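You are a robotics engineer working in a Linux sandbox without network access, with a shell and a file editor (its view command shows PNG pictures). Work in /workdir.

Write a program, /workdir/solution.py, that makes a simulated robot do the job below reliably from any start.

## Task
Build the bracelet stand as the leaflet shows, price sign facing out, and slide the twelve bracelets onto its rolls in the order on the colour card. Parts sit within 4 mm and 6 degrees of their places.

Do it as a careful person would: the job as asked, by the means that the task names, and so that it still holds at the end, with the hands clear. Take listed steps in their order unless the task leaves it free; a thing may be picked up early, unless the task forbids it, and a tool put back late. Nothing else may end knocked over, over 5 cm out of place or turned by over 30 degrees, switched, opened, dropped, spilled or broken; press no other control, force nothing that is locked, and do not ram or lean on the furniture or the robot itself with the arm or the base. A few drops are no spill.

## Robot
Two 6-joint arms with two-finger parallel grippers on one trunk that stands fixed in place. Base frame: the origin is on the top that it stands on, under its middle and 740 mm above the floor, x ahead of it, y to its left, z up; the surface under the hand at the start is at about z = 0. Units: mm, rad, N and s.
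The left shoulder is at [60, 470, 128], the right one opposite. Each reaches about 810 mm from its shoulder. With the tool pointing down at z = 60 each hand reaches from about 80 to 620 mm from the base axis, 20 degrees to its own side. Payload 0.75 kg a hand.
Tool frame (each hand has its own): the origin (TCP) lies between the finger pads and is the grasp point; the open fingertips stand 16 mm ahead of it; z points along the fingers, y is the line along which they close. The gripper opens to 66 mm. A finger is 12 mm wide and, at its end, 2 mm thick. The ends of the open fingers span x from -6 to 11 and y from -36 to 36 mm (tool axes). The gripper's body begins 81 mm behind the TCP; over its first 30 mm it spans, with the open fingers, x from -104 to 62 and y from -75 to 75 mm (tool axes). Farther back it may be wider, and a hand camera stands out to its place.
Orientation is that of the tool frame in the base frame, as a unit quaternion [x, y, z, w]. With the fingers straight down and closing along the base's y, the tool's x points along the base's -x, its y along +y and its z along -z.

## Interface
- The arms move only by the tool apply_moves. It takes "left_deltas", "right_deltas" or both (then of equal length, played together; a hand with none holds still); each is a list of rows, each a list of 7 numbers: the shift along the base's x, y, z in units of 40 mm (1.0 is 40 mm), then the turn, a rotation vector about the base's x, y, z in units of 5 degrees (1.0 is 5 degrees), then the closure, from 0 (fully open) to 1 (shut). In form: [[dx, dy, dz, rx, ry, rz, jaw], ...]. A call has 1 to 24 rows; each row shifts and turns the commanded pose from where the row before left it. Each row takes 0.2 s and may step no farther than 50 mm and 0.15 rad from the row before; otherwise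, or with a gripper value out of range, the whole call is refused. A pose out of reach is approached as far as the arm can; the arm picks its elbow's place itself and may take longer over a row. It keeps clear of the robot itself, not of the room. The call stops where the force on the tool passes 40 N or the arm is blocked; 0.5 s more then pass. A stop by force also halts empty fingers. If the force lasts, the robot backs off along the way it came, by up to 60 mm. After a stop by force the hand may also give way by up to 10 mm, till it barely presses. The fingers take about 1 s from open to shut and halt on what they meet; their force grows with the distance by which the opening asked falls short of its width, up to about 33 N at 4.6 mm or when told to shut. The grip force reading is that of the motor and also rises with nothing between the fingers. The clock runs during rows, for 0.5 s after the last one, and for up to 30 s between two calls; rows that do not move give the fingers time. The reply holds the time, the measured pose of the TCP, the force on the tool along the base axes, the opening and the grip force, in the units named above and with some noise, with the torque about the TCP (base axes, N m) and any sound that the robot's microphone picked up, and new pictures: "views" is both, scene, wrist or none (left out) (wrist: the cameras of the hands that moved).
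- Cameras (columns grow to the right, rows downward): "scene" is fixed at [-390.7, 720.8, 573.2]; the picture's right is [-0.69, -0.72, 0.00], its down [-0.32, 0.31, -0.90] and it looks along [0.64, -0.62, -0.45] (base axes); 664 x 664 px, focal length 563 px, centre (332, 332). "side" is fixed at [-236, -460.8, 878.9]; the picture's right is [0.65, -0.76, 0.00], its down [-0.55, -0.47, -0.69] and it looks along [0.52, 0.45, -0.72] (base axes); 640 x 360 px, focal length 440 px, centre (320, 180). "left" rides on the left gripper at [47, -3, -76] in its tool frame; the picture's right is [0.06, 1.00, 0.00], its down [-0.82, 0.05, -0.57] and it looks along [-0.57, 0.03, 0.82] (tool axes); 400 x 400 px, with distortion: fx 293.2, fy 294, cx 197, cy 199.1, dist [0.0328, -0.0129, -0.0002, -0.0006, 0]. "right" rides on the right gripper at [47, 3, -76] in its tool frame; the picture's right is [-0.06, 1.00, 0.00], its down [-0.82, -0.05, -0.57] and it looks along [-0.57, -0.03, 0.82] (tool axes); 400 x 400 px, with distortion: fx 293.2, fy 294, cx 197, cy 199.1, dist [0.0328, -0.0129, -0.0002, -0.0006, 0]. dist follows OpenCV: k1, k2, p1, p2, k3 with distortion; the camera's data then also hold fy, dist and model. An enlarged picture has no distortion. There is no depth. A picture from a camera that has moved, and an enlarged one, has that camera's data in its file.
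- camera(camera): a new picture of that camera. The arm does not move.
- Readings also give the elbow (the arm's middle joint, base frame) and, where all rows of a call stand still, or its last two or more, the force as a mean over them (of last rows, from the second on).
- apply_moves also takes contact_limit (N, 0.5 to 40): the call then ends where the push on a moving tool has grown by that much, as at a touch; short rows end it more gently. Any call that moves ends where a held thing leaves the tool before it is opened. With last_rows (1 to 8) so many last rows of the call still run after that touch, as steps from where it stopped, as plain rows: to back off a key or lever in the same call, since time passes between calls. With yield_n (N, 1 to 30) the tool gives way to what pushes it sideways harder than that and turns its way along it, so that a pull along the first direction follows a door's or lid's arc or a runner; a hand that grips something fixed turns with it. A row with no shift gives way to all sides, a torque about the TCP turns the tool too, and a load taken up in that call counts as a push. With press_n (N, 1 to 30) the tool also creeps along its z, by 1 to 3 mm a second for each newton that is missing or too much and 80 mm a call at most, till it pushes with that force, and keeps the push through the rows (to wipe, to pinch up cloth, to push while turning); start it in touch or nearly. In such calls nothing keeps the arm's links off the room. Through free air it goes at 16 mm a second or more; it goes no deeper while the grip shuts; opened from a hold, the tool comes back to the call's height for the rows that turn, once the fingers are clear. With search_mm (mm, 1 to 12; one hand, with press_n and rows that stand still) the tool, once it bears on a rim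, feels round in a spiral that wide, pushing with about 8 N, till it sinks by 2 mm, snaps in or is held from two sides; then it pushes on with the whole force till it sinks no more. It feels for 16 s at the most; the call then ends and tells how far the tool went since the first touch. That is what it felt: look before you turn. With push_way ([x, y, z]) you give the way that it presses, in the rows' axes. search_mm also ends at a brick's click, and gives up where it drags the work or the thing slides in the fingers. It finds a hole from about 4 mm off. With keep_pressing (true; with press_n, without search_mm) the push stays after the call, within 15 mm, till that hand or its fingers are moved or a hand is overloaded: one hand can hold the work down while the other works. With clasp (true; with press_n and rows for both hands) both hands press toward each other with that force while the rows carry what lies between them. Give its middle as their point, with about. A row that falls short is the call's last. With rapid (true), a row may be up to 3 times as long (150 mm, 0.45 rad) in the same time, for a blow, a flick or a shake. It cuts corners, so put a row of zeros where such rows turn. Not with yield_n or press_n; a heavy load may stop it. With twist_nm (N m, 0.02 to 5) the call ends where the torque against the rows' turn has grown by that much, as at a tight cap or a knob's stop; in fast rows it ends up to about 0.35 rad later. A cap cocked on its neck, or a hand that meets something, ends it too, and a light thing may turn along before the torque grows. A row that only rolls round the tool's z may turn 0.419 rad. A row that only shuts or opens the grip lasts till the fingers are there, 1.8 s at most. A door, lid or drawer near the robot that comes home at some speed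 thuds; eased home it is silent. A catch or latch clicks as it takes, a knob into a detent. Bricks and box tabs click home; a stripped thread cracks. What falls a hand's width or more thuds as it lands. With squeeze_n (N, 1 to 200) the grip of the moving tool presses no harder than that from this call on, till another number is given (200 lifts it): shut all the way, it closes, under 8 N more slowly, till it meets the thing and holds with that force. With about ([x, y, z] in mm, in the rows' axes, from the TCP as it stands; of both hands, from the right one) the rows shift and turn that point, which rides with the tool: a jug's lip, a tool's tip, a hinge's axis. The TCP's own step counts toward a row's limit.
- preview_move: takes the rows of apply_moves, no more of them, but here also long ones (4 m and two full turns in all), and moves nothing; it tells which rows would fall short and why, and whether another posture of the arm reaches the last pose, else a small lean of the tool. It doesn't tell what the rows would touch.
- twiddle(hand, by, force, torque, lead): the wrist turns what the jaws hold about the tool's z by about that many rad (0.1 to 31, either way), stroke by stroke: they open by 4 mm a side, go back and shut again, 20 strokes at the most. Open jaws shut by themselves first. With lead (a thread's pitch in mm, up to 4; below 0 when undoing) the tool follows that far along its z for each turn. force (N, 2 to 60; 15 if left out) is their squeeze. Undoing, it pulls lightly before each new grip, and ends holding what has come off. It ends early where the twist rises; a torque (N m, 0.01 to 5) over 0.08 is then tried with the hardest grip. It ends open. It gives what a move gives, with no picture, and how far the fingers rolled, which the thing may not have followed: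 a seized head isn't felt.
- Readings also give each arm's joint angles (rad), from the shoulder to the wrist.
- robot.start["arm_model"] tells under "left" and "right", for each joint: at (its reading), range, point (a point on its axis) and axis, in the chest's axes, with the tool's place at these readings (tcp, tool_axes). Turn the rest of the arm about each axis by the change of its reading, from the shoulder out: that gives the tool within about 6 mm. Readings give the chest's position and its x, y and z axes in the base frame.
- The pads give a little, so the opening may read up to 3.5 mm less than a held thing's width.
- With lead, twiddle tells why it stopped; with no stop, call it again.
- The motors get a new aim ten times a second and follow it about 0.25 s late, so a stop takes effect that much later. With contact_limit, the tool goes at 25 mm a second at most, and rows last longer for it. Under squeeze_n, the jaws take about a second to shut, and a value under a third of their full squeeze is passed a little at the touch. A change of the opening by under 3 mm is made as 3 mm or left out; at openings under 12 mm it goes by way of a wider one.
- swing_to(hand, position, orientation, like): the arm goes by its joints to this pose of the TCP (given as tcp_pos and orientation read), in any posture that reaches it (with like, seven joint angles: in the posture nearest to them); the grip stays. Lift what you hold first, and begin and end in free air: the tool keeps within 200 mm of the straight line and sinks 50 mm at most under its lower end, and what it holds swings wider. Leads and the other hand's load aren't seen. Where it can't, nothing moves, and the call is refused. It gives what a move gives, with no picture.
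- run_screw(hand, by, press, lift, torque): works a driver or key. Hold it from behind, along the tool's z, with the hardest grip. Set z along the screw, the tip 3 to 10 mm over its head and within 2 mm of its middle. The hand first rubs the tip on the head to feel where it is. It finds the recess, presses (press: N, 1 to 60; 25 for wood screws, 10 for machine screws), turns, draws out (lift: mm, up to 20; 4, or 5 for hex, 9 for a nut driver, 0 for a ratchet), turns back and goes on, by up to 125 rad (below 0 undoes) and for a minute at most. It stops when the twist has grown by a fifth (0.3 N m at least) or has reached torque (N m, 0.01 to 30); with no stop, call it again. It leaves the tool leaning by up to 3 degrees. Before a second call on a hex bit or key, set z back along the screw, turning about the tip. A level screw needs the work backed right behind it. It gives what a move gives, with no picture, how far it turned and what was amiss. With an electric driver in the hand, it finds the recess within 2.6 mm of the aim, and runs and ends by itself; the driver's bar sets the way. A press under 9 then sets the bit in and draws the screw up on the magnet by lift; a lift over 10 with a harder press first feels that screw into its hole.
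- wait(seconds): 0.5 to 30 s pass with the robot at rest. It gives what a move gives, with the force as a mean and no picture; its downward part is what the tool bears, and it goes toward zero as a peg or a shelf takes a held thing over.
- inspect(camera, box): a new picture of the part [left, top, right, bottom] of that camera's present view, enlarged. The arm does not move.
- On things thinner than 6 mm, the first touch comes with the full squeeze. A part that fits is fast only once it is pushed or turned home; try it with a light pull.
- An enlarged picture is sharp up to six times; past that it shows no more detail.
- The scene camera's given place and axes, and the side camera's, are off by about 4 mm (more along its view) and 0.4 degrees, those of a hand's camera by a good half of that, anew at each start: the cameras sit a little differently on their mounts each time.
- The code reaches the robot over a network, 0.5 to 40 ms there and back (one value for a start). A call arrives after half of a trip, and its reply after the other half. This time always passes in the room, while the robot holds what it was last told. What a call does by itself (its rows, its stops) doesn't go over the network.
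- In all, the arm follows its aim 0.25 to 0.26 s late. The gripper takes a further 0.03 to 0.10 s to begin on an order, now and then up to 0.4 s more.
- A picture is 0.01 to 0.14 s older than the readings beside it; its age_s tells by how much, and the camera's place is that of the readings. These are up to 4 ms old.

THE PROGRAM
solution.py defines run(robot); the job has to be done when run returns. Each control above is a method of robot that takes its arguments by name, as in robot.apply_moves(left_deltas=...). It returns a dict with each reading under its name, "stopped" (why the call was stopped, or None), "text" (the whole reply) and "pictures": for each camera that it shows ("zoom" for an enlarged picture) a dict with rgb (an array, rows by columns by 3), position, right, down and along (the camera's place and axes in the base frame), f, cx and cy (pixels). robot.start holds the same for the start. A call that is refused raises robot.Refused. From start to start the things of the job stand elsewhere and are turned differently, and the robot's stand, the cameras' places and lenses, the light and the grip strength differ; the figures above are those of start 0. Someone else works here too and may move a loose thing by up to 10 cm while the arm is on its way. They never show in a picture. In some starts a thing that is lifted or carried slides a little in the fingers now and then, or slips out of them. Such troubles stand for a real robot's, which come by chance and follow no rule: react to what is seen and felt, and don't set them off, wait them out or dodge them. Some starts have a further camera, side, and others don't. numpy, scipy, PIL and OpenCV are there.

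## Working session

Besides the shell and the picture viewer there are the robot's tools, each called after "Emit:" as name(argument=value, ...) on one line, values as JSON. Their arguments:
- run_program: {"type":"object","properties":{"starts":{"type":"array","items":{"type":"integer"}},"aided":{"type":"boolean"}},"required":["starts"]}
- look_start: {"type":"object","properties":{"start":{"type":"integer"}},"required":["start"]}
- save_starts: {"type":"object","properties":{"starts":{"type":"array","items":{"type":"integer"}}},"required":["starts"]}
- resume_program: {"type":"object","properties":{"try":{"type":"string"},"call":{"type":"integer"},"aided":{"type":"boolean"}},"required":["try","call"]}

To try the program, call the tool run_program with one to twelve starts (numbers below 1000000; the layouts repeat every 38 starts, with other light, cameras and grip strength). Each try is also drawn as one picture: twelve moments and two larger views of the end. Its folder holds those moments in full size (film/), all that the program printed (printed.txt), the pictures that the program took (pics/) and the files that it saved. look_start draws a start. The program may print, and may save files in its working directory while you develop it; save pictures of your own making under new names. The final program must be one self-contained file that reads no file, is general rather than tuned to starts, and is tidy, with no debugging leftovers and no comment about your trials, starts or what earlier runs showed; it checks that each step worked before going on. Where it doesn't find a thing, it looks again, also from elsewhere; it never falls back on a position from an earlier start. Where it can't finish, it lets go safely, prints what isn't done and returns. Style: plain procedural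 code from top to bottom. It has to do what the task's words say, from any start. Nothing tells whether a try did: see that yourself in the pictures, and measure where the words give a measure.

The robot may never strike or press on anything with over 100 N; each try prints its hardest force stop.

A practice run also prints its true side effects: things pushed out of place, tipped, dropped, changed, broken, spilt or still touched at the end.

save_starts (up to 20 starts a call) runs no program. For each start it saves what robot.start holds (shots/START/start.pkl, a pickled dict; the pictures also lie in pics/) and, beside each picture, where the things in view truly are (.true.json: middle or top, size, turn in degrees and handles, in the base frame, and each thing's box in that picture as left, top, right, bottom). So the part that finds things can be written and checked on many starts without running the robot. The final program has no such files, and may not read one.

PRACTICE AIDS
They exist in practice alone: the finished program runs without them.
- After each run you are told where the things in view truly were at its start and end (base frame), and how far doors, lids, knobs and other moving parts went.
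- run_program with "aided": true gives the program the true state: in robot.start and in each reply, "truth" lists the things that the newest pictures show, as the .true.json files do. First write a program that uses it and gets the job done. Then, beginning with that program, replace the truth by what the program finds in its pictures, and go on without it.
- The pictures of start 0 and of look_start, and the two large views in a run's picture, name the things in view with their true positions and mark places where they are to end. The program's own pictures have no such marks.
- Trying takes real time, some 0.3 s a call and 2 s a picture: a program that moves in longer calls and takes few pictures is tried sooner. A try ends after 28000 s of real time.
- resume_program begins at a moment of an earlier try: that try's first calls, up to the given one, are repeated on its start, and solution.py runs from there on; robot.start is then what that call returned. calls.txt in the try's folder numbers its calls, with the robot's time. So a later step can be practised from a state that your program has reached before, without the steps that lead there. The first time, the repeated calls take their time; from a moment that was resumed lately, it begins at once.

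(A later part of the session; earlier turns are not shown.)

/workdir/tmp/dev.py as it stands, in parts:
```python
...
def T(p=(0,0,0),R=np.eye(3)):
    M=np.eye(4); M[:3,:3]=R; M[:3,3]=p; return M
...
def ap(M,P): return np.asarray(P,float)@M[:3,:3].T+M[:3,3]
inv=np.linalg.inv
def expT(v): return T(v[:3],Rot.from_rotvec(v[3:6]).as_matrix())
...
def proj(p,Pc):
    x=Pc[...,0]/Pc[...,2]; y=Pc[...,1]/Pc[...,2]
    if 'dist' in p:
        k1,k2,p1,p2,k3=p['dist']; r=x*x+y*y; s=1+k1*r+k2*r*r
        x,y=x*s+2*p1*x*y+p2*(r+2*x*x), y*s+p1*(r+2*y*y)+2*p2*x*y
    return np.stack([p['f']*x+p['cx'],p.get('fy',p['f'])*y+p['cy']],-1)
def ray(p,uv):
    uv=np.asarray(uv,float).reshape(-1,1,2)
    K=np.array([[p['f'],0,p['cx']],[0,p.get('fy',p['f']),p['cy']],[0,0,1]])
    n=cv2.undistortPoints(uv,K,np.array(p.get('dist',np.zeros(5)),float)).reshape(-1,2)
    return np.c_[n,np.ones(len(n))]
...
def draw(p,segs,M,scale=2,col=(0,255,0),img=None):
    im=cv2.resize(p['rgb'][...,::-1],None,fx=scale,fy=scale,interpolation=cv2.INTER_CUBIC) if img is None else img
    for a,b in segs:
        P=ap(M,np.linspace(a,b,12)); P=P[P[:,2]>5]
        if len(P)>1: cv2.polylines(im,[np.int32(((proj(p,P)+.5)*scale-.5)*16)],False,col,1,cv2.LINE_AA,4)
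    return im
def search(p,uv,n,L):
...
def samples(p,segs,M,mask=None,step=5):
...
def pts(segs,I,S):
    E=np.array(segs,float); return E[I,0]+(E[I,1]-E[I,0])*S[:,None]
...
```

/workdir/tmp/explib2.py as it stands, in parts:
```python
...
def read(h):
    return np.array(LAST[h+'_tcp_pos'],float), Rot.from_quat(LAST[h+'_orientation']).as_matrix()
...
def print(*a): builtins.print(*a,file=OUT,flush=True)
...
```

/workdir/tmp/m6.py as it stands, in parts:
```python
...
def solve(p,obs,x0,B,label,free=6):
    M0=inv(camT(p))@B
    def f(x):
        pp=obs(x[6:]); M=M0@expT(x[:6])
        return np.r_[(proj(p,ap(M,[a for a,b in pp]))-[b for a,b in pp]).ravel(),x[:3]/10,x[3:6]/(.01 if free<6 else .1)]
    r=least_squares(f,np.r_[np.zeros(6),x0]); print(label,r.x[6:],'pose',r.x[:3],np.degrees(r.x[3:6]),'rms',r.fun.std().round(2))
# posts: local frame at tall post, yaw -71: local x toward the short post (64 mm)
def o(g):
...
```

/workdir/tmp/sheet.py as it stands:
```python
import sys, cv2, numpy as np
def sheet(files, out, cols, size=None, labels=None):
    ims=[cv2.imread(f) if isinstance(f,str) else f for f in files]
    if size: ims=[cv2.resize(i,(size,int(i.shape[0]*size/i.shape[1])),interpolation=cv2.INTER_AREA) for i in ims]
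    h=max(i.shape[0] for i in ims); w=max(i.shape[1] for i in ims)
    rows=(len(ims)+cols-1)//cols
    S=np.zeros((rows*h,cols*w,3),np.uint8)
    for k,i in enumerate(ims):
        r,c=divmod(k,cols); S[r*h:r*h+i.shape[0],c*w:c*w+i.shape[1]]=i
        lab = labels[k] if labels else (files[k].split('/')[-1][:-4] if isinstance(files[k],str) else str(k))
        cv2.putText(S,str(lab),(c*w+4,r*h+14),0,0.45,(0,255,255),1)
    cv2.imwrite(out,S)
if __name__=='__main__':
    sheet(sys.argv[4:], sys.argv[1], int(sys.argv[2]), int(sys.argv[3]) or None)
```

View /workdir/tmp/a.png

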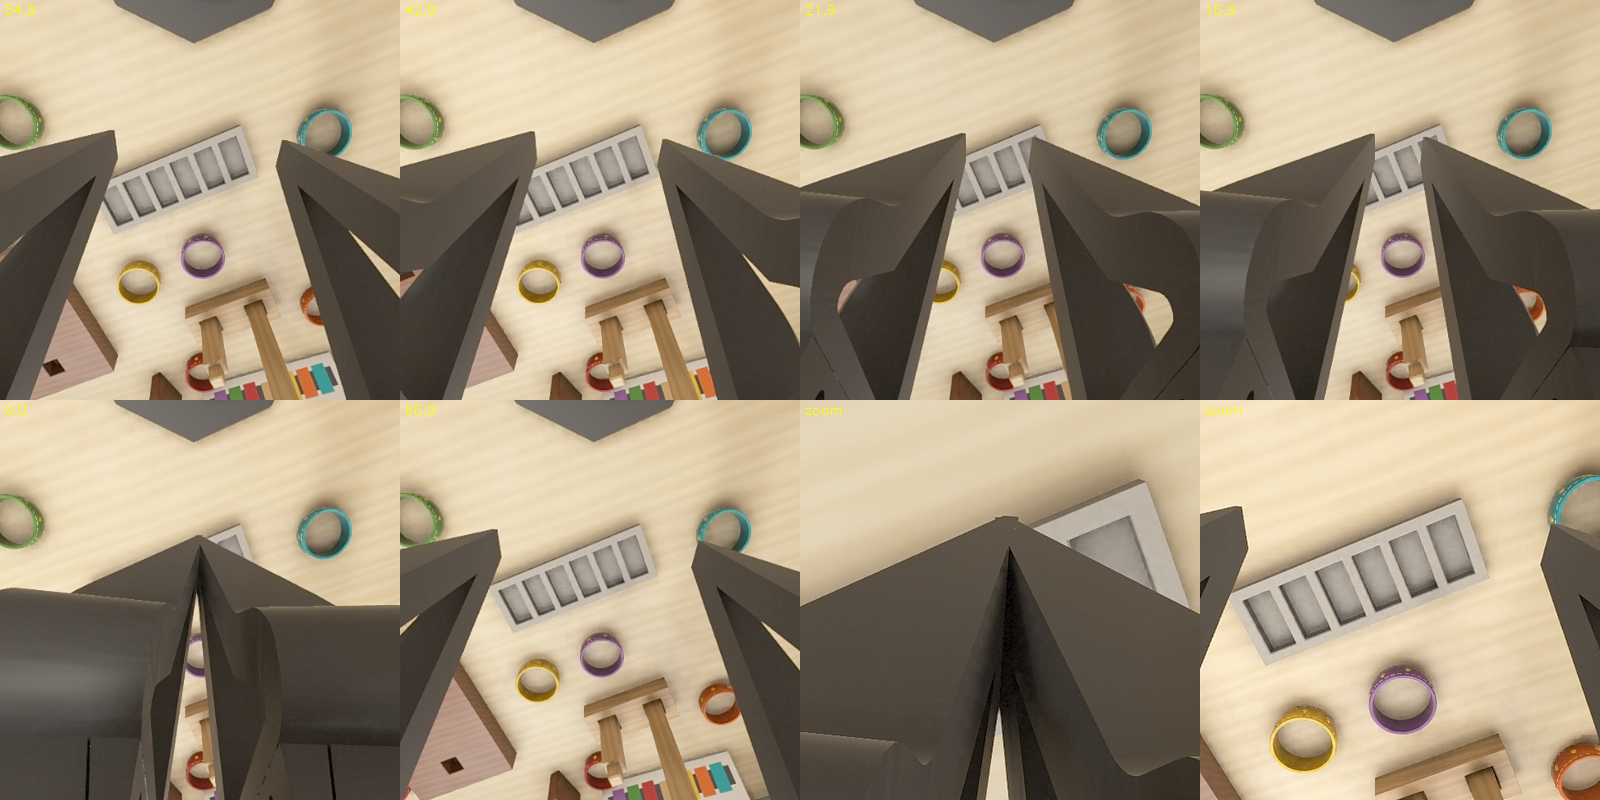

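```bash
cd /workdir; cat > tmp/f1.py <<'EOF'
exec(open('/workdir/tmp/dev.py').read())
L=pickle.load(open('/workdir/runs/007_start13/log.pkl','rb'))
MOUNT={'left':expT(np.array([46.83,-2.8,-75.06,-0.48991,-0.46186,1.45909])),'right':expT(np.array([46.85,2.8,-75.33,-0.46855,-0.49781,1.57433]))}
obs=[]
for e in L:
    if e['tag']=='gap':
        for h in MOUNT: obs.append((('13',h),e['pictures'][h],e[h+'_finger_gap']))
for n in (0,2,43,9,49,12,17,56):
    LL=pickle.load(open(f'/workdir/runs/008_start{n}/log.pkl','rb')); e=[e for e in LL if e['tag']=='survey' and e.get('pictures')][3]
    for h in MOUNT: obs.append(((str(n),h),e['pictures'][h],66.))
for n in range(20):
    if n in (0,2,9,12,17,13): continue
    s=pickle.load(open(f'/workdir/shots/{n}/start.pkl','rb'))
    for h in MOUNT: obs.append(((str(n),h),s['pictures'][h],66.))
keys=sorted({o[0] for o in obs})
p=obs[10][1]
def bp(uv,ax,val):
    d=MOUNT['left'][:3,:3]@ray(p,uv)[0]; o=MOUNT['left'][:3,3]; return o+d*(val-o[ax])/d[ax]
print(bp((97,130),2,16),bp((101,158),2,16),bp((20,380),1,-35),bp((298,143),2,16),bp((292,168),2,16))
V=np.array([[24,25,-35],[10,1.5,16],[-2,0,16],[-20,3,-50.]])
def segs(V,g): return [(V[i]*[1,s,1]+[0,s*g/2,0],V[i+1]*[1,s,1]+[0,s*g/2,0]) for s in(-1,1) for i in range(3)]
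def dark_edge(p,uv,n,Lr):
    img=p['rgb'].astype(np.float32).mean(2); s=np.arange(-Lr-3,Lr+3.01,.25)
    Q=uv[:,None]+s[None,:,None]*n[:,None]
    pr=cv2.remap(img,Q[...,0].astype(np.float32),Q[...,1].astype(np.float32),cv2.INTER_CUBIC,borderMode=cv2.BORDER_REPLICATE)
    g=np.abs(gaussian_filter1d(pr,3,axis=1,order=1)); g[:,:8]=0; g[:,-8:]=0; i=g.argmax(1); r=np.arange(len(i))
    lo=np.minimum(pr[r,np.clip(i-10,0,len(s)-1)],pr[r,np.clip(i+10,0,len(s)-1)])
    return s[i],(g[r,i]>3)&(lo<75)
off={k:np.zeros(3) for k in keys}
for Lr in (22,14,8,4,2.5,2):
    D=[]
    for k,p,g in obs:
        M=inv(T(off[k])@MOUNT[k[1]]); sg=segs(V,g); I,S,uv,n=samples(p,sg,M,None,6)
        d,ok=dark_edge(p,uv,n,Lr)
        if g<30: ok&=~((I%3==0)&(uv[:,1]>175))
        if g<5: ok&=I%3==0
        D.append((k,p,g,I[ok],S[ok],(uv+d[:,None]*n)[ok],n[ok]))
    def f(x):
        W=x[:12].reshape(4,3); o=dict(zip(keys,x[12:].reshape(-1,3))); r=[]
        for k,p,g,I,S,t,n in D: r.append(((proj(p,ap(inv(T(o[k])@MOUNT[k[1]]),pts(segs(W,g),I,S)))-t)*n).sum(1))
        return np.r_[np.concatenate(r),x[12:]/3,(W[0,2]+35)*5,(W[3,2]+50)*5,(W[1,2]-16)*.3,(W[2,2]-16)*.3]
    r=least_squares(f,np.r_[V.ravel(),np.concatenate([off[k] for k in keys])],loss='soft_l1',f_scale=Lr/4,max_nfev=6)
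    V=r.x[:12].reshape(4,3); off=dict(zip(keys,r.x[12:].reshape(-1,3))); print(Lr,np.median(abs(r.fun)))
print(V); O=np.array(list(off.values())); print(O.mean(0),O.std(0),abs(O).max(0))
for h in MOUNT: print(h,np.mean([off[k] for k in keys if k[1]==h],0))
print(off['13','left'],off['13','right'])
ims=[draw(p,segs(V,g),inv(T(off[k])@MOUNT[k[1]]),1) for k,p,g in obs[0:12:3]]
sheet(ims,'/workdir/tmp/a.png',4,400)
k=('13','left'); p=obs[8][1]; M=T(off[k])@MOUNT['left']
# carriage top edge: gap 0 at (10,188), gap 16 at (0,192)
for uv in((10,188),(160,203),(390,205)):
    d=M[:3,:3]@ray(p,uv)[0]; print([ (M[:3,3]+d*(z-M[2,3])/d[2]).round(0) for z in(-60,-50,-40)])
EOF
timeout 500 python3 tmp/f1.py
```

```text
[  8.24 -32.99  16.  ] [ -1.85 -33.01  16.  ] [-20.52 -35.   -46.38] [ 7.72 33.26 16.  ] [-1.72 33.62 16.  ]
22 0.8361557134721609
14 0.39482509738347266
8 0.27308977071854035
4 0.23882584742286656
2.5 0.2375217238576623
2 0.2418964647635938
[[ 18.88  22.75 -35.  ]
 [  8.23   0.29  17.26]
 [ -1.85   0.02  16.59]
 [-25.66   6.53 -50.  ]]
[ 0.14  0.2  -0.14] [2.05 1.28 2.33] [4.91 3.9  6.72]
left [ 0.41 -0.18 -0.04]
right [-0.13  0.58 -0.24]
[-0.33 -0.25  0.14] [-2.43  1.05  0.18]
[array([ 36., -14., -60.]), array([ 29., -21., -50.]), array([ 22., -28., -40.])]
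[array([ 36.,  -5., -60.]), array([ 28.,  -6., -50.]), array([ 21.,  -7., -40.])]
[array([ 36.,  10., -60.]), array([ 29.,  18., -50.]), array([ 23.,  27., -40.])]
```

View /workdir/tmp/a.png

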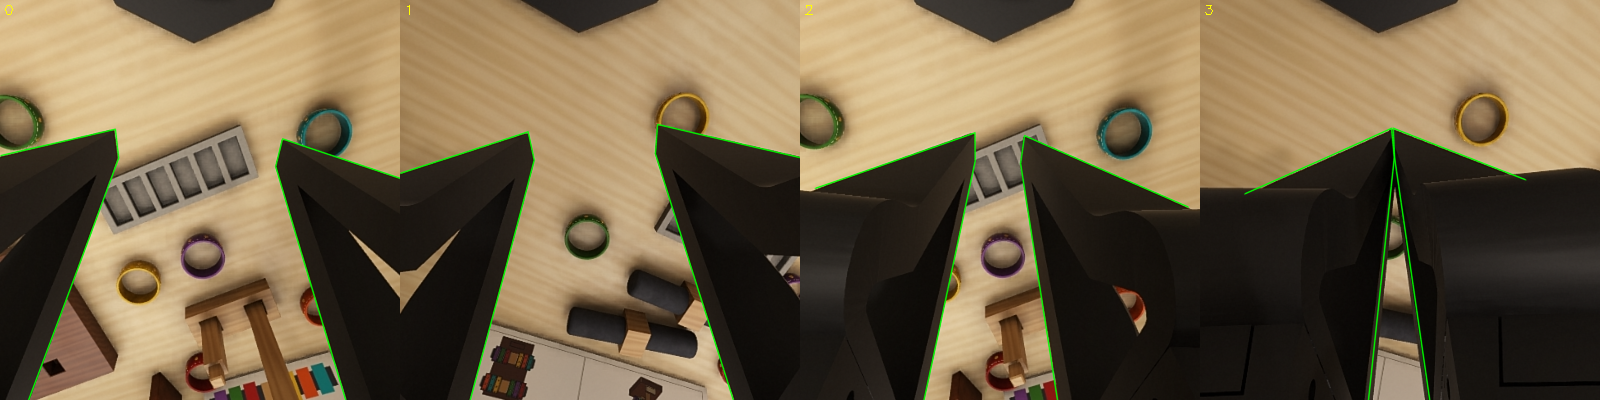

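```bash
mkdir -p /workdir/src; cd /workdir
cat > src/a_geometry.py <<'EOF'
"""Builds the bracelet stand and threads the twelve bracelets onto its rolls.

The hand cameras find every part by its colour and edges. Both arms are calibrated on the
stand's base, each part is looked at again just before it is taken, and each placement is
measured before the next step begins. Lengths are in mm, poses are 4 x 4 matrices.
"""
import cv2
import numpy as np
from numpy.linalg import inv, norm
from scipy.ndimage import gaussian_filter1d
from scipy.optimize import least_squares
from scipy.spatial.transform import Rotation

DEG = np.pi / 180
X, Y, Z = np.eye(3)
HANDS = ('left', 'right')
RANDOM = np.random.default_rng(0)


class Setback(Exception):
    """A step did not work out and has to be tried afresh."""


# ---------------------------------------------------------------- poses

def frame(shift=(0, 0, 0), rotation=(0, 0, 0)):
    shift, rotation = np.broadcast_arrays(np.asarray(shift, float), np.asarray(rotation, float))
    pose = np.zeros(shift.shape[:-1] + (4, 4))
    pose[..., :3, :3] = Rotation.from_rotvec(rotation.reshape(-1, 3).copy()).as_matrix().reshape(shift.shape + (3,))
    pose[..., :3, 3] = shift
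    pose[..., 3, 3] = 1
    return pose


def turn(axis, angle):
    return frame(rotation=np.multiply.outer(angle, axis))


def apply(pose, points):
    return np.asarray(points, float) @ np.swapaxes(pose[..., :3, :3], -1, -2) + pose[..., None, :3, 3]


def difference(start, end):
    """Shift and rotation vector, in the room's axes, that lead from one pose to another."""
    rotation = end[..., :3, :3] @ np.swapaxes(start[..., :3, :3], -1, -2)
    shift = end[..., :3, 3] - start[..., :3, 3]
    return np.concatenate([shift, Rotation.from_matrix(rotation).as_rotvec()], -1)


def motion_about(centre, step):
    return frame(centre + step[..., :3], step[..., 3:]) @ frame(-centre)


def unit(vectors):
    return vectors / (norm(vectors, axis=-1, keepdims=True) + 1e-12)


# ---------------------------------------------------------------- the things

COLOURS = ('red', 'orange', 'yellow', 'green', 'teal', 'purple')
BORE = 24.5

# Each part: form, centre, half sizes, paint. Round parts lie along x.
PARTS = {
    'base': [('box', (0, 0, 0), (70, 105, 15), 'walnut')],
    'short post': [('box', (0, 0, -8.5), (11, 11, 42.5), 'oak'), ('box', (0, 0, 41.5), (7, 7, 7.5), 'oak')],
    'tall post': [('box', (0, 0, -8.5), (11, 11, 80), 'oak'), ('box', (0, 0, 79), (7, 7, 7.5), 'oak')],
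    'roll': [('box', (0, 0, 0), (16, 21, 21), 'oak'), ('rod', (0, 0, 0), (92, 18, 18), 'velvet')],
    'bracelet': [('ring', (0, 0, 0), (10, 27.5, 27.5), None)],
    'sign': [('box', (0, 0, 0), (30, 8, 22.5), 'walnut')],
    'holder': [('box', (0, 0, 0), (60, 25, 12), 'oak')],
    'rack': [('box', (0, 0, 0), (95, 30, 7), 'grey')],
    'card': [('box', (0, 0, 0), (100, 1, 75), 'paper')],
    'leaflet': [('box', (0, 0, 0), (210, 1, 148.5), 'paper')],
    'foot': [('rod', (0, 0, 0), (10, 112, 112), 'velvet')],
    'trunk': [('rod', (0, 0, 0), (400, 55, 55), 'velvet')],
}
# Openings in the top or the underside: centre and half sizes.
POCKETS = {
    'base': [((0, -35, 15), (11.8, 11.8, 0)), ((0, 65, 15), (11.8, 11.8, 0)), ((0, -85, 15), (30.8, 8.8, 0))],
    'holder': [((x, 0, 12), (12.7, 12.7, 0)) for x in (-32, 32)],
    'rack': [((x, 0, 7), (11, 23.5, 0)) for x in range(-75, 76, 30)],
    'roll': [((0, 0, -21), (7.8, 7.8, 0))],
}
THINGS = []


def add_thing(kind, pose, colour=None):
    THINGS.append({'kind': kind, 'pose': pose, 'colour': colour, 'hand': None, 'fitted': False})
    return THINGS[-1]


def all_but(*left_out):
    return [thing for thing in THINGS if not any(thing is other for other in left_out)]


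def radius_of(kind):
    return max(norm(np.abs(centre) + half) for _, centre, half, _ in PARTS[kind])


def distance_to(thing, points):
    """Signed distance from points to a thing's surface."""
    local = apply(inv(thing['pose']), points)
    nearest = np.inf
    for form, centre, half, _ in PARTS[thing['kind']]:
        beyond = np.abs(local - centre) - half
        if form != 'box':
            radial = np.hypot(local[..., 1], local[..., 2])
            outward = radial - half[1] if form == 'rod' else np.maximum(radial - half[1], BORE - radial)
            beyond = np.stack([beyond[..., 0], outward], -1)
        nearest = np.minimum(nearest, norm(np.maximum(beyond, 0), axis=-1) + np.minimum(beyond.max(-1), 0))
    return nearest


def in_the_way(thing, eye, points, skin=0.25):
    """Whether a thing cuts the lines of sight from the eye to the points."""
    to_local = inv(thing['pose'])
    start = apply(to_local, [eye])[0]
    rays = apply(to_local, points) - start + 1e-9
    cut = np.zeros(len(rays), bool)
    for form, centre, half, _ in PARTS[thing['kind']]:
        origin, half = start - centre, np.array(half) - skin
        low, high = (-half - origin) / rays, (half - origin) / rays
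        enter = np.maximum(np.minimum(low, high).max(1), 0)
        leave = np.minimum(np.maximum(low, high).min(1), 1)
        if form != 'box':
            square = (rays[:, 1:] ** 2).sum(1)
            middle = -(rays[:, 1:] @ origin[1:]) / square
            chord = np.sqrt(np.maximum(middle ** 2 - (origin[1:] @ origin[1:] - half[1] ** 2) / square, 0))
            enter, leave = np.maximum(enter, middle - chord), np.minimum(leave, middle + chord)
        solid = enter < leave
        if form == 'ring':
            solid &= np.maximum(*[norm(origin[1:] + t[:, None] * rays[:, 1:], axis=1) for t in (enter, leave)]) > BORE + skin
        cut |= solid
    return cut


def edge_points(thing, eye, spacing):
    """Points along a thing's edges and outlines, with the edges' directions."""
    eye = apply(inv(thing['pose']), [eye])[0]
    points, ways = [], []

    def line(centre, axis, half):
        reach = half - min(spacing / 2, half / 2)
        steps = np.linspace(-reach, reach, int(2 * reach / spacing) + 2)
        points.append(centre + np.outer(steps, axis))
        ways.append(np.tile(axis, (len(steps), 1)))

    def circle(x, radius):
        angles = np.linspace(0, 2 * np.pi, int(2 * np.pi * radius / spacing) + 8, endpoint=False)
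        points.append(np.c_[angles * 0 + x, radius * np.cos(angles), radius * np.sin(angles)])
        ways.append(np.c_[angles * 0, -np.sin(angles), np.cos(angles)])

    openings = [('box', centre, half, None) for centre, half in POCKETS.get(thing['kind'], [])]
    for form, centre, half, _ in PARTS[thing['kind']] + openings:
        if form == 'box':
            for a, b, c in ((0, 1, 2), (1, 2, 0), (2, 0, 1)):
                for corner in {(s * half[b], t * half[c]) for s in (-1, 1) for t in (-1, 1)} if half[a] > 1 else ():
                    line(centre + corner @ np.eye(3)[[b, c]], np.eye(3)[a], half[a])
            continue
        rounding = ROUNDING if form == 'rod' else 0
        spread = np.arccos(min(1, half[1] / (norm(eye[1:]) + 1e-9)))
        for side in (-1, 1):
            angle = np.arctan2(eye[2], eye[1]) + side * spread
            line(half[1] * np.array([0, np.cos(angle), np.sin(angle)]), X, half[0] - rounding)
            circle(side * (half[0] - rounding), half[1] - rounding)
            if form == 'ring':
                circle(side * half[0], BORE)
            else:
                outward = unit(np.cross(points[-1] - eye, ways[-1]))
                points[-1] += rounding * outward * np.sign(outward[:, :1] * side)
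                on_rim = (outward * np.sign(outward[:, :1] * side) * np.cross(ways[-1], X)).sum(1) > 0
                points[-1], ways[-1] = points[-1][on_rim], ways[-1][on_rim]
    return apply(thing['pose'], np.vstack(points)), np.vstack(ways) @ thing['pose'][:3, :3].T


ROUNDING = 5
EOF
cat > src/b_arms.py <<'EOF'


# ---------------------------------------------------------------- the arms

SHOULDER = {'left': np.array([60, 470, 128.]), 'right': np.array([60, -470, 128.])}
JOINT_SIGNS = {'left': np.array([-1, 1, 1, -1, 1, -1]), 'right': np.ones(6)}
JOINT_LOW = np.array([-2.6, -1.7, 0.15, -2.85, 0.22, -2.8])
JOINT_HIGH = np.array([2.6, 1.1, 2.95, 2.85, 2.08, 2.8])
FLANGE = turn(Y, 90 * DEG) @ frame((0, 0, 199.7))
# The edges of a finger as the hand's camera sees them; y counts from the pad.
FINGER_OUTLINE = np.array([(18.9, 22.8, -35), (8.23, 0.29, 17.26), (-1.85, 0.02, 16.59), (-25.7, 6.53, -50)])

READINGS = {}
JAW = {hand: 0.0 for hand in HANDS}
JOINT_ERROR = {hand: np.zeros(6) for hand in HANDS}
CAMERA_MOUNT = {'left': frame((47.1, -3.0, -75.1), (-0.48991, -0.46186, 1.45909)),
                'right': frame((46.8, 3.2, -75.5), (-0.46855, -0.49781, 1.57433))}


def links(hand, q):
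    """Poses of the upper arm, the forearm and the tool."""
    upper = frame(SHOULDER[hand]) @ turn(Z, q[..., 0]) @ turn(Y, q[..., 1])
    fore = upper @ frame((60, 0, 300)) @ turn(Y, q[..., 2] - np.pi / 2)
    tool = fore @ frame((300, 0, 0)) @ turn(X, q[..., 3]) @ turn(Y, q[..., 4]) @ turn(X, q[..., 5]) @ FLANGE
    return upper, fore, tool


def forward(hand, q):
    return links(hand, q)[2]


def inverse(hand, tool):
    """Joint angles for tool poses; poses beyond reach give a straight elbow, which is out of range."""
    wrist = tool @ inv(FLANGE)
    x, y, z = np.moveaxis(wrist[..., :3, 3] - SHOULDER[hand], -1, 0)
    out, upper = np.hypot(x, y), np.hypot(60, 300)
    span = np.hypot(out, z)
    rise = np.arctan2(z, out) + np.arccos(np.clip((span ** 2 + 60 ** 2) / (2 * upper * span), -1, 1))
    heading, shoulder = np.arctan2(y, x), np.arctan2(300, 60) - rise
    pitch = -np.arctan2(z - upper * np.sin(rise), out - upper * np.cos(rise))
    rest = turn(Y, -pitch) @ turn(Z, -heading) @ wrist
    return np.stack([heading, shoulder, pitch + np.pi / 2 - shoulder, np.arctan2(rest[..., 1, 0], -rest[..., 2, 0]),
                     np.arccos(np.clip(rest[..., 0, 0], -1, 1)), np.arctan2(rest[..., 0, 1], rest[..., 0, 2])], -1)


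def joint_room(q):
    """How far, in rad, the joint nearest to the end of its range is from it."""
    return np.minimum(q - JOINT_LOW, JOINT_HIGH - q).min(-1)


def read_joints(hand):
    return np.array(READINGS[hand + '_joint angles'])[[0, 1, 3, 4, 5, 6]] * JOINT_SIGNS[hand]


def joints(hand):
    return read_joints(hand) + JOINT_ERROR[hand]


def tool_pose(hand):
    fine = READINGS[hand + '_tcp_pos'] - forward(hand, read_joints(hand))[:3, 3]
    return frame(fine) @ forward(hand, joints(hand))


def gap(hand):
    return READINGS[hand + '_finger_gap']


def hand_balls(opening):
    """Balls (x, y, z, radius) that fill the gripper, in the tool's frame."""
    balls = [(x, y, -98, 19) for x in (-12, 12) for y in range(-58, 59, 29)]
    balls += [(52, 0, -84, 13), (-80, 0, -127, 28), (-48, 0, -115, 22), (0, 0, -135, 34), (0, 0, -170, 36), (0, 0, -205, 38)]
    for side in (-1, 1):
        balls.append((16, side * (opening / 2 + 20), -65, 18))
        for z in (15, 11, 5, -2, -11, -22, -36, -52, -68):
            radius = min(12.5, 1.2 + 0.21 * (17 - z))
            for x in np.linspace(radius - 2.5 - 0.35 * (17 - z), 8.5 + 0.2 * (17 - z) - radius, 3):
                balls.append((x, side * (opening / 2 + radius), z, radius))
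    return np.array(balls, float)


def arm_balls(hand, q, in_hand):
    """Centres and radii of the balls that fill an arm and those given in its tool's frame."""
    upper, fore, tool = links(hand, q)
    centres = [apply(tool, in_hand[:, :3]), apply(fore, np.outer(np.arange(0, 260, 50), X)),
               apply(upper, np.outer(np.arange(100, 310, 65), Z))]
    return np.concatenate(centres, -2), np.r_[in_hand[:, 3], [38] * 6, [45] * 4]


def present_balls(hand):
    return arm_balls(hand, joints(hand), hand_balls(gap(hand)))


def other(hand):
    return HANDS[hand == 'left']
EOF
cat > src/c_pictures.py <<'EOF'


# ---------------------------------------------------------------- pictures

def project(picture, points):
    """Pixel places and depths of points in the room."""
    local = (points - picture['pose'][:3, 3]) @ picture['pose'][:3, :3]
    depth = np.maximum(local[..., 2], 1e-3)
    return local[..., :2] / depth[..., None] * picture['f'] + picture['centre'], depth


def pixel_values(layer, pixels):
    """Values of a picture layer at the nearest pixels; the layers are blank along their border."""
    columns = np.clip(pixels[..., 0] + 0.5, 0, layer.shape[1] - 1).astype(int)
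    rows = np.clip(pixels[..., 1] + 0.5, 0, layer.shape[0] - 1).astype(int)
    return layer[rows, columns]


def finger_points(opening, side, points=FINGER_OUTLINE):
    return (points + Y * opening / 2) * (1, side, 1)


def develop(hand, raw):
    """A hand camera's picture without distortion, with its pose and the pixels that no finger hides."""
    lens = np.array([[raw['f'], 0, raw['cx']], [0, raw.get('fy', raw['f']), raw['cy']], [0, 0, 1]])
    plain = np.array([[raw['f'], 0, raw['cx']], [0, raw['f'], raw['cy']], [0, 0, 1]])
    maps = cv2.initUndistortRectifyMap(lens, np.array(raw.get('dist', np.zeros(5)), float), None, plain,
                                       raw['rgb'].shape[1::-1], cv2.CV_32FC1)
    picture = {'rgb': cv2.remap(raw['rgb'].astype(np.float32), *maps, cv2.INTER_CUBIC, borderMode=cv2.BORDER_REPLICATE),
               'f': raw['f'], 'centre': plain[:2, 2], 'hand': hand, 'joints': read_joints(hand), 'gap': gap(hand),
               'pose': tool_pose(hand) @ CAMERA_MOUNT[hand], 'balls': present_balls(other(hand))}
    free = np.zeros(raw['rgb'].shape[:2], np.uint8)
    free[3:-3, 3:-3] = 1
    carriage = np.array([(-25.7, 300, -50), (30, 300, -50), (30, 30, -50)])
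    for side in (-1, 1):
        outline = finger_points(gap(hand), side, np.vstack([carriage, FINGER_OUTLINE]))
        corners = project(dict(picture, pose=CAMERA_MOUNT[hand]), outline)[0].round().astype(np.int32)
        cv2.fillPoly(free, [corners], 0)
        cv2.polylines(free, [corners], True, 0, int(raw['f'] / 30))
    picture['free'] = free > 0
    return picture


def in_sight(picture, points, things):
    """Whether points show in a picture, or are hidden by fingers, the other arm or things."""
    eye = picture['pose'][:3, 3]
    pixels, depth = project(picture, points)
    seen = (depth > 30) & pixel_values(picture['free'], pixels)
    centres, radii = picture['balls']
    rays = points - eye
    along = np.clip((centres - eye) @ rays.T / (rays ** 2).sum(1), 0, 1)
    miss = ((centres - eye) ** 2).sum(1)[:, None] + (along ** 2) * (rays ** 2).sum(1) - 2 * along * ((centres - eye) @ rays.T)
    seen &= (miss > (radii[:, None] + 2) ** 2).all(0)
    for thing in things:
        to_thing = thing['pose'][:3, 3] - eye
        near = seen & (norm(np.cross(unit(rays), to_thing), axis=1) < radius_of(thing['kind']))
        if near.any():
            seen[near] = ~in_the_way(thing, eye, points[near])
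    return seen


BINS = np.arange(-40, 41)


def edge_profiles(picture, points, ways, centre, spread):
    """Edge strength across predicted edges, and how a small motion about centre shifts them (in bins)."""
    pixels, depth = project(picture, points)
    along = unit(project(picture, points + 0.1 * ways)[0] - pixels)
    across = along[:, ::-1] * (-1, 1)
    slope = np.c_[across, -(across * (pixels - picture['centre'])).sum(1) / picture['f']]
    slope = slope * (picture['f'] / depth)[:, None] @ picture['pose'][:3, :3].T
    jacobian = np.c_[slope, np.cross(points - centre, slope)]
    pitch = max(0.4, np.percentile(norm(jacobian * spread, axis=1), 80) / 14)
    grid = (pixels[:, None] + pitch * BINS[:, None] * across[:, None]).astype(np.float32)
    strip = sum(cv2.remap(picture['rgb'], grid + np.float32(k * along[:, None]), None, cv2.INTER_LINEAR,
                          borderMode=cv2.BORDER_REPLICATE) for k in (-1.5, 0, 1.5)) / 3
    contrast = norm(gaussian_filter1d(strip, max(0.7, 0.8 / pitch), axis=1, order=1), axis=2) / min(pitch, 1)
    contrast /= np.sqrt(strip.mean(2).clip(20) / 128)
    return contrast * pixel_values(picture['free'], grid), jacobian / pitch, pitch, grid, across


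def best_step(strength, jacobian, spread, taken):
    """The small motion that lays most edge points on strong edges, by a narrowing random search."""
    rows = np.arange(len(strength))
    mean, cover = np.zeros(6), np.diag(spread ** 2)
    for _ in range(6):
        blur = np.sqrt(np.median(((jacobian @ cover) * jacobian).sum(1))) / 4
        smooth = gaussian_filter1d(strength, max(blur, 0.7), axis=1)
        smooth[:, [0, -1]] = smooth.mean()
        steps = np.vstack([mean, mean + RANDOM.normal(size=(900, 6)) @ np.linalg.cholesky(cover).T])
        bins = np.clip(steps @ jacobian.T + 40.5, 0, 80).astype(int)
        score = smooth[rows, bins].mean(1) - 0.001 * (((steps + taken[0]) / taken[1]) ** 2).sum(1)
        best = steps[np.argsort(-score)[:20]]
        mean, cover = best[:4].mean(0), np.cov(best.T) + 0.05 * cover
    return mean


def polish(contrast, jacobian, pitch, step, taken):
    """Refines a motion by least squares on the nearest edges; also gives the share of points on an edge."""
    rows = np.arange(len(contrast))
    peaks = contrast * (contrast >= np.roll(contrast, 1, 1)) * (contrast > np.roll(contrast, -1, 1))
    peaks[:, [0, -1]] = 0
    for reach in (2.5, 1.5, 1.0, 1.0):
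        expected = jacobian @ step
        pull = peaks / (peaks + 10) * np.exp(-0.5 * ((BINS - expected[:, None]) / np.maximum(reach / pitch, 1.5)[:, None]) ** 2)
        index = pull.argmax(1).clip(1, 79)
        before, at, after = (contrast[rows, index + k] for k in (-1, 0, 1))
        miss = BINS[index] + np.clip(0.5 * (before - after) / (before - 2 * at + after - 1e-6), -0.5, 0.5) - expected
        weight = pull[rows, index] * np.minimum(pitch, 1) ** 2 / (1 + (miss * np.minimum(pitch, 1) / 0.7) ** 2)
        firmness = jacobian.T * weight @ jacobian + np.diag(taken[1] ** -2.)
        step = step + np.linalg.solve(firmness, jacobian.T @ (weight * miss) - (step + taken[0]) / taken[1] ** 2)
    return step, np.mean((np.abs(miss * pitch) < 1.2) & (at > 3)), firmness


def align(things, pictures, spread, rounds=3):
    """The motion that lays the things' edges, as one body, on those in the pictures.

    spread: how far off they may be, as mm along and degrees about x, y and z.
    Gives the motion, the share of edge points that it explains and its doubt in mm.
    """
    spread = np.array(spread, float) * [1, 1, 1, DEG, DEG, DEG]
    centre, total, share, doubt = things[0]['pose'][:3, 3], np.zeros(6), 0, np.inf
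    for narrowing in (1, 0.3, 0.05)[-rounds:]:
        moved = [dict(thing, pose=motion_about(centre, total) @ thing['pose']) for thing in things]
        found = []
        for picture in pictures:
            eye = picture['pose'][:3, 3]
            for thing in moved:
                spacing = max(4 * norm(thing['pose'][:3, 3] - eye) / picture['f'], radius_of(thing['kind']) / 40)
                points, ways = edge_points(thing, eye, spacing)
                seen = in_sight(picture, points, moved + all_but(*things)) & (np.abs((unit(points - eye) * ways).sum(1)) < 0.97)
                if seen.sum() > 4:
                    contrast, jacobian, pitch, grid, across = edge_profiles(
                        picture, points[seen], ways[seen], centre + total[:3], spread * narrowing)
                    strength = contrast / (contrast + 10) + paint_steps(picture, thing, points[seen], grid, across, pitch)
                    found.append((contrast, strength, jacobian, np.full(seen.sum(), pitch)))
        if sum(len(entry[0]) for entry in found) < 20:
            return np.eye(4), 0, np.inf
        contrast, strength, jacobian, pitch = (np.concatenate(column) for column in zip(*found))
        step = best_step(strength, jacobian, spread * narrowing, (total, spread)) if narrowing > 0.1 else np.zeros(6)
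        step, share, firmness = polish(contrast, jacobian, pitch, step, (total, spread))
        total = np.r_[total[:3] + step[:3], difference(np.eye(4), frame(rotation=step[3:]) @ frame(rotation=total[3:]))[3:]]
        doubt = np.sqrt(np.trace(inv(firmness)[:3, :3]))
    return motion_about(centre, total), share, doubt


def paint_steps(picture, thing, points, grid, across, pitch):
    return 0
EOF
cat > tmp/h.py <<'EOF'
import sys,pickle,glob,time,json
sys.path.insert(0,'/workdir/tmp')
from sheet import sheet
for _f in sorted(glob.glob('/workdir/src/*.py')): exec(compile(open(_f).read(),_f,'exec'))
np.set_printoptions(precision=2,suppress=True,linewidth=170)
def overlay(pic,things=None,scale=1,col=(0,255,0),crop=None):
    im=cv2.resize(pic['rgb'][...,::-1].clip(0,255).astype(np.uint8),None,fx=scale,fy=scale,interpolation=cv2.INTER_CUBIC)
    eye=pic['pose'][:3,3]
    for t in (THINGS if things is None else things):
        P,W=edge_points(t,eye,max(.5,3*norm(t['pose'][:3,3]-eye)/pic['f'])); s=in_sight(pic,P,THINGS+[t])
        for u in project(pic,P[s])[0]: cv2.circle(im,tuple(np.int32(((u+.5)*scale-.5)*16)),6,col,-1,cv2.LINE_AA,4)
    return im
def truth_things(T):
    out=[]
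    for t in T:
        n=t['name']; c=np.array(t['centre'],float); M=frame(c)@turn(Z,t['yaw']*DEG)
        k='base' if 'base' in n else 'short post' if 'short' in n else 'tall post' if 'tall' in n else 'roll' if 'roll' in n else 'bracelet' if 'bracelet' in n else None
        if k=='bracelet' and c[2]<15: M=M@turn(Y,np.pi/2)
        if k: out.append((k,M))
    return out
RUNS=['007_start13']+['008_start%d'%n for n in (0,2,43,9,49,12,17,56)]
def load(run):
    L=pickle.load(open(f'/workdir/runs/{run}/log.pkl','rb')); return L
def pics_of(L,tags=('survey','calib')):
    out=[]
    for e in L:
        if e['tag'] in tags and e.get('pictures'):
            READINGS.update(e)
            for h in HANDS:
                if h in e['pictures']: out.append(dict(develop(h,e['pictures'][h]),tag=e['tag']))
    return out
EOF
cat > tmp/t1.py <<'EOF'
exec(open('/workdir/tmp/h.py').read())
ims=[]
for run in RUNS[:9]:
    L=load(run); THINGS.clear(); P=pics_of(L)
    for k,M in truth_things(L[0]['truth']): add_thing(k,M)
    base=THINGS[0]; out=[]; t0=time.time()
    for p in P:
        if p['tag']!='calib': continue
        D,sh,db=align([base],[p],(22,22,15,3,3,3))
        p['pose']=inv(D)@p['pose']
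        D,sh,db=align([base],[p],(4,4,4,1,1,1)); p['pose']=inv(D)@p['pose']
        out.append('%.2f'%sh)
        if sh<.75: ims.append(overlay(p))
    print(run,out,round(time.time()-t0,1))
if ims: sheet(ims[:8],'/workdir/tmp/a.png',4,400)
EOF
timeout 500 python3 tmp/t1.py
```

```text
007_start13 ['1.00', '0.92', '0.98', '0.99', '1.00', '0.86', '0.84', '0.98', '1.00', '1.00'] 0.6
008_start0 ['0.99', '0.94', '0.91', '0.85', '0.95', '0.98', '0.99', '0.99', '0.93', '1.00'] 0.6
008_start2 ['0.86', '1.00', '0.99', '1.00', '0.96', '0.95', '0.80', '0.90', '0.75', '0.85'] 0.6
008_start43 ['0.89', '1.00', '0.97', '0.97', '1.00', '0.77', '0.87', '0.78', '0.97', '0.92'] 0.6
008_start9 ['0.99', '0.96', '1.00', '1.00', '1.00', '0.86', '0.98', '0.84', '0.96', '0.96'] 0.6
008_start49 ['0.93', '0.78', '0.88', '0.98', '0.97', '1.00', '0.96', '0.98', '1.00', '0.90'] 0.6
008_start12 ['0.98', '0.99', '1.00', '0.86', '0.98', '1.00', '0.96', '0.97', '1.00', '0.84'] 0.6
008_start17 ['1.00', '0.93', '0.99', '0.99', '1.00', '0.99', '0.99', '0.94', '0.84', '1.00'] 0.6
008_start56 ['0.99', '0.98', '0.92', '0.99', '0.97', '0.80', '0.96', '0.94', '0.92', '0.94'] 0.6
```

```bash
cd /workdir; cat > src/e_calib.py <<'EOF'


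# ---------------------------------------------------------------- calibration

def calibrate_mount(hand, pictures):
    """Finds where the camera sits on the hand from where the open fingers show."""
    spread = np.array([3, 2, 3.5, 1e-4, 1e-4, 1e-4])
    for narrowing in (1, 0.2):
        found = []
        for picture in pictures:
            view = dict(picture, pose=CAMERA_MOUNT[hand], free=np.pad(np.ones_like(picture['free'])[4:-4, 4:-4], 4))
            for side in (-1, 1):
                corners = finger_points(picture['gap'], side)
                points = np.linspace(corners[:-1], corners[1:], 22)[1:-1].reshape(-1, 3)
                ways = np.tile(unit(np.diff(corners, axis=0)), (20, 1))
                inside = pixel_values(view['free'], project(view, points)[0])
                contrast, jacobian, pitch, _, _ = edge_profiles(view, points[inside], ways[inside], np.zeros(3), spread * narrowing)
                found.append((contrast, jacobian, np.full(inside.sum(), pitch)))
        contrast, jacobian, pitch = (np.concatenate(column) for column in zip(*found))
        step = best_step(contrast / (contrast + 60), jacobian, spread * narrowing, (0, spread))
        step = polish(contrast, jacobian, pitch, step, (0, spread))[0]
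        CAMERA_MOUNT[hand] = frame(-step[:3]) @ CAMERA_MOUNT[hand]
EOF
cat > tmp/t2.py <<'EOF'
exec(open('/workdir/tmp/h.py').read())
M0=dict(CAMERA_MOUNT); DATA={}
for run in RUNS[:9]:
    L=load(run); THINGS.clear(); CAMERA_MOUNT.update(M0); P=pics_of(L)
    for h in HANDS: calibrate_mount(h,[p for p in P if p['hand']==h and p['tag']=='survey'][:4])
    print(run,[ (CAMERA_MOUNT[h]-M0[h])[:3,3] for h in HANDS])
    P=pics_of(L)
    for k,M in truth_things(L[0]['truth']): add_thing(k,M)
    base=THINGS[0]; obs=[]
    for p in P:
        if in_sight(p,apply(base['pose'],[(x,y,15.1) for x in(-70,70) for y in(-105,0,105)]),[]).sum()<4: continue
        D,sh,db=align([base],[p],(22,22,15,3,3,3)); q=dict(p,pose=inv(D)@p['pose'])
        D,sh,db=align([base],[q],(4,4,4,1,1,1)); q['pose']=inv(D)@q['pose']
        if sh>.7: obs.append((p['hand'],p['joints'],inv(q['pose'])@base['pose'],db,p['tag']))
    DATA[run]=(obs,base['pose'],dict(CAMERA_MOUNT))
pickle.dump(DATA,open('/workdir/tmp/cal3.pkl','wb'))
EOF
timeout 500 python3 tmp/t2.py
cat > tmp/t3.py <<'EOF'
exec(open('/workdir/tmp/h.py').read())
DATA=pickle.load(open('/workdir/tmp/cal3.pkl','rb'))
def grav(h,q):
    up,fo,to=links(h,q); el=fo[:3,3]; wr=(fo@frame((300,0,0)))[:3,3]
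    pts=[(SHOULDER[h]+el)/2,(el+wr)/2,apply(to,[(-10,0,-120)])[0]]; m=[.8,.9,.9]
    R3=(fo@turn(X,q[3]))[:3,:3]
    ax=[(Z,SHOULDER[h],0),(up[:3,1],SHOULDER[h],0),(up[:3,1],el,1),(fo[:3,0],wr,2),(R3[:,1],wr,2),(to[:3,2],wr,2)]
    return np.array([sum(np.cross(pts[i]-o,[0,0,-9.81*m[i]])@a for i in range(k,3)) for a,o,k in ax])/1000
for mode in ('off','off+grav','off+scale','off+grav+mount'):
  allr=[]
  for run,(obs,B,MT) in DATA.items():
    G=[grav(o[0],o[1]) for o in obs]
    def f(x,full=False):
        r=[]; Bp=frame((x[0],x[1],0))@B@turn(Z,x[2]*DEG)
        for (h,q,rel,db,tag),g in zip(obs,G):
            i=HANDS.index(h); o=x[3+6*i:9+6*i]*DEG; qq=q+o; Mt=MT[h]
            if 'grav' in mode: qq=qq+x[15:21]*DEG*g
            if 'scale' in mode: qq=qq+x[21+6*i:27+6*i]*DEG*(q-np.array([0,0,1.5,0,1.2,0]))
            if 'mount' in mode: Mt=Mt@frame(rotation=x[21+3*i:24+3*i]*DEG)
            r.append(difference(Bp,forward(h,qq)@Mt@rel)/[1,1,1,DEG,DEG,DEG])
        r=np.array(r)
        if full: return r
        return np.r_[(r/[1.5,1.5,1.5,.35,.35,.35]).ravel(),x[3:15]/np.tile([1,1,1,2.5,2.5,2.5],2),x[15:21]/.5,x[21:]/(.25 if 'mount' in mode else 1)]
    s=least_squares(f,np.zeros(33),loss='soft_l1',max_nfev=12); r=f(s.x,True); allr.append(r)
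    if mode in('off','off+grav'): print(run,len(obs),'base',s.x[:3],'rms',np.sqrt((r**2).mean(0)),s.x[15:21] if 'grav' in mode else s.x[3:15].round(1))
  r=np.vstack(allr); print(mode,'median abs',np.median(abs(r),0),'p90',np.percentile(abs(r),90,axis=0))
EOF
timeout 550 python3 tmp/t3.py
```

```text
007_start13 [array([-0.74,  0.07,  0.96]), array([-2.47,  0.63,  1.  ])]
008_start0 [array([ 1.35, -0.72, -2.  ]), array([-1.83,  1.38,  3.71])]
008_start2 [array([ 3.83, -0.08, -1.21]), array([ 4.13,  0.52, -1.96])]
008_start43 [array([ 3.01, -2.09, -1.02]), array([-0.42,  0.76,  0.65])]
008_start9 [array([ 0.59,  0.97, -2.49]), array([-0.8 ,  0.14,  3.04])]
008_start49 [array([-1.98, -0.58,  3.17]), array([0.68, 1.58, 0.64])]
008_start12 [array([1.61, 1.67, 2.4 ]), array([-1.27, -2.18,  3.18])]
008_start17 [array([ 1.77,  0.32, -0.68]), array([-1.64, -0.61,  4.53])]
008_start56 [array([0.17, 3.15, 1.35]), array([ 1.09,  0.5 , -3.78])]
007_start13 12 base [-0.5   2.34  0.21] rms [1.08 1.34 1.55 0.31 0.36 0.23] [-0.5  0.  -0.7  1.4  1.2 -0.4 -0.4 -0.5  0.   1.9 -0.4 -5.1]
008_start0 12 base [ 1.52 -3.94  0.15] rms [1.23 1.59 1.37 0.86 0.35 0.16] [ 0.2 -0.2 -0.6 -1.7 -0.5  0.4 -0.2 -0.6  0.2 -0.3  0.7 -3.8]
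008_start2 13 base [ 1.21 -3.63 -0.6 ] rms [1.95 1.9  2.58 0.77 0.52 0.39] [-0.3 -0.1 -0.5 -0.3 -0.6 -0.9 -0.3 -0.4  0.1 -1.1  1.4  1.2]
008_start43 12 base [4.98 1.12 0.31] rms [1.88 2.06 2.56 0.74 0.75 0.28] [ 1.2 -0.3 -0.3 -0.8  1.   1.3 -1.3 -1.  -0.2  4.5 -1.6  0.5]
008_start9 15 base [-1.75  5.47  0.91] rms [1.3  1.23 1.31 0.64 0.49 0.19] [-0.4  0.3 -0.4  3.   3.  -0.1  0.5 -0.3 -0.1  1.1 -1.2  5.6]
008_start49 12 base [-2.84 -0.02 -0.39] rms [0.93 1.03 1.82 0.6  0.39 0.2 ] [-1.2 -0.1 -0.1  2.4  0.5  0.7 -0.2 -0.4  0.   0.1  1.7 -0.2]
008_start12 11 base [-1.59 -0.56  0.52] rms [1.17 1.71 2.04 1.01 0.39 0.19] [-2.1  0.3 -0.5  4.5 -0.1 -5.9  0.8 -0.  -0.3 -2.5  0.8  0.7]
008_start17 14 base [ 2.36 -2.06 -0.2 ] rms [2.51 2.21 5.42 2.08 0.75 0.93] [-0.  -0.2 -0.5 -1.6 -1.4  0.7 -0.6 -0.3 -0.   0.5  0.9  1.9]
008_start56 12 base [ 4.88  2.68 -0.22] rms [1.24 1.83 2.46 0.47 0.32 0.24] [-0.2 -0.9  0.9  0.6 -1.7 -0.3 -0.6 -0.7 -0.2  3.  -1.3  2.4]
off median abs [0.92 1.07 0.92 0.31 0.28 0.14] p90 [2.35 2.5  3.25 0.98 0.75 0.37]
007_start13 12 base [-0.49  1.6   0.18] rms [0.98 1.22 1.56 0.31 0.38 0.23] [ 0.   -0.01 -0.07  0.49  0.22  0.08]
008_start0 12 base [ 0.14 -3.12  0.17] rms [1.11 1.31 1.41 0.86 0.32 0.17] [ 0.    0.01  0.02  0.53 -0.34  0.06]
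008_start2 13 base [ 0.61 -3.64 -0.58] rms [2.01 1.77 2.4  0.76 0.54 0.39] [-0.    0.02  0.11  0.37 -0.01  0.04]
008_start43 12 base [3.7  1.31 0.16] rms [1.43 1.72 2.64 0.73 0.72 0.28] [0.   0.04 0.03 0.65 0.7  0.04]
008_start9 15 base [0.02 0.38 0.75] rms [1.17 1.67 1.38 0.85 0.43 0.23] [-0.   -0.02 -0.05  0.2   0.14  0.04]
008_start49 12 base [-4.02 -0.39 -0.36] rms [0.85 0.77 1.76 0.58 0.4  0.2 ] [-0.    0.01  0.08  0.44 -0.1   0.06]
008_start12 11 base [-1.71 -0.27  0.46] rms [1.37 1.78 2.   1.05 0.39 0.3 ] [-0.   -0.02  0.    0.21 -0.02  0.02]
008_start17 14 base [ 1.88 -2.5  -0.21] rms [2.49 1.96 5.13 2.02 0.75 0.94] [-0.   -0.03 -0.07  0.84 -0.24  0.06]
008_start56 12 base [ 4.69  2.05 -0.27] rms [1.23 1.4  1.72 0.47 0.39 0.22] [-0.    0.08  0.21  0.67 -0.2   0.1 ]
off+grav median abs [0.78 0.91 0.87 0.31 0.21 0.15] p90 [2.13 2.36 3.37 1.14 0.76 0.4 ]
off+scale median abs [0.52 0.49 0.84 0.24 0.18 0.15] p90 [1.46 1.4  2.65 0.83 0.69 0.36]
off+grav+mount median abs [0.64 0.84 0.76 0.28 0.22 0.13] p90 [1.48 2.34 3.75 0.95 0.69 0.34]
```

```bash
cd /workdir; cat > tmp/t4.py <<'EOF'
exec(open('/workdir/tmp/h.py').read())
import matplotlib; matplotlib.use('Agg'); import matplotlib.pyplot as plt
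DATA=pickle.load(open('/workdir/tmp/cal3.pkl','rb')); S=[]
def sil(p,t,part=None):
    v,u=np.mgrid[0:400,0:400]; c,d=project(p,t['pose'][:3,3]); r=radius_of(t['kind'])*p['f']/d*1.5
    m=(np.hypot(u-c[0],v-c[1])<r); out=np.zeros((400,400),bool)
    if d<60 or not m.any(): return out
    rays=np.c_[(u[m]-p['centre'][0])/p['f'],(v[m]-p['centre'][1])/p['f'],np.ones(m.sum())]*1500
    out[m]=in_the_way(t,p['pose'][:3,3],apply(p['pose'],rays),0); return out
PARTS['block']=PARTS['roll'][:1]; PARTS['rod']=PARTS['roll'][1:]
for run in RUNS[:9]:
    L=load(run); THINGS.clear(); CAMERA_MOUNT.update(DATA[run][2]); P=pics_of(L)
    for k,M in truth_things(L[0]['truth']): add_thing(k,M)
    ref={}
    for h in HANDS:
        px=np.vstack([p['rgb'][p['free']][::7] for p in P if p['hand']==h and p['tag']=='survey'])
        ok=(px.max(1)<248)&(px[:,0]>px[:,2]*1.1)&(px[:,1]>px[:,0]*.7)&(px.min(1)>40)
        l=np.log(px[ok]); ref[h]=np.r_[np.median(l[:,0]-l[:,1]),np.median(l[:,2]-l[:,1]),np.median(np.log(px[:,1].clip(1)))]
    print(run,ref)
    for p in P[::1]:
        vis=[t for t in THINGS if in_sight(p,t['pose'][None,:3,3],[])[0]]
        if len(vis)<3: continue
        D,sh,db=align(vis,[p],(18,18,8,2,2,3)); p['pose']=inv(D)@p['pose']
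        if sh<.6: continue
        ts=[]
        for t in THINGS:
            D,s2,db=align([t],[p],(2,2,1,.5,.5,1),2); ts.append((dict(t,pose=D@t['pose']),s2))
        ms=[sil(p,t) for t,_ in ts]; cnt=np.sum(ms,0)
        er=lambda m,k=3:cv2.erode((m&p['free']).astype(np.uint8),np.ones((k,k),np.uint8))>0
        for (t,s2),m in zip(ts,ms):
            if s2<.7: continue
            m=m&(cnt==1); parts=[(t['kind'],m)]
            if t['kind']=='roll':
                b=sil(p,dict(t,kind='block')); r=sil(p,dict(t,kind='rod')); parts=[('block',m&b&~r),('velvet',m&r&~b)]
            for k,mm in parts:
                px=p['rgb'][er(mm)]
                if len(px)>10: S.append((run,p['hand'],k,px[RANDOM.integers(len(px),size=40)],ref[p['hand']]))
        px=p['rgb'][er(cnt==0,5)]; S.append((run,p['hand'],'rest',px[RANDOM.integers(len(px),size=300)],ref[p['hand']]))
pickle.dump(S,open('/workdir/tmp/cols.pkl','wb'))
EOF
timeout 550 python3 tmp/t4.py 2>&1 | tail -12
```

```text
Traceback (most recent call last):
  File "/workdir/tmp/t4.py", line 2, in <module>
    import matplotlib; matplotlib.use('Agg'); import matplotlib.pyplot as plt
    ^^^^^^^^^^^^^^^^^
ModuleNotFoundError: No module named 'matplotlib'
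```

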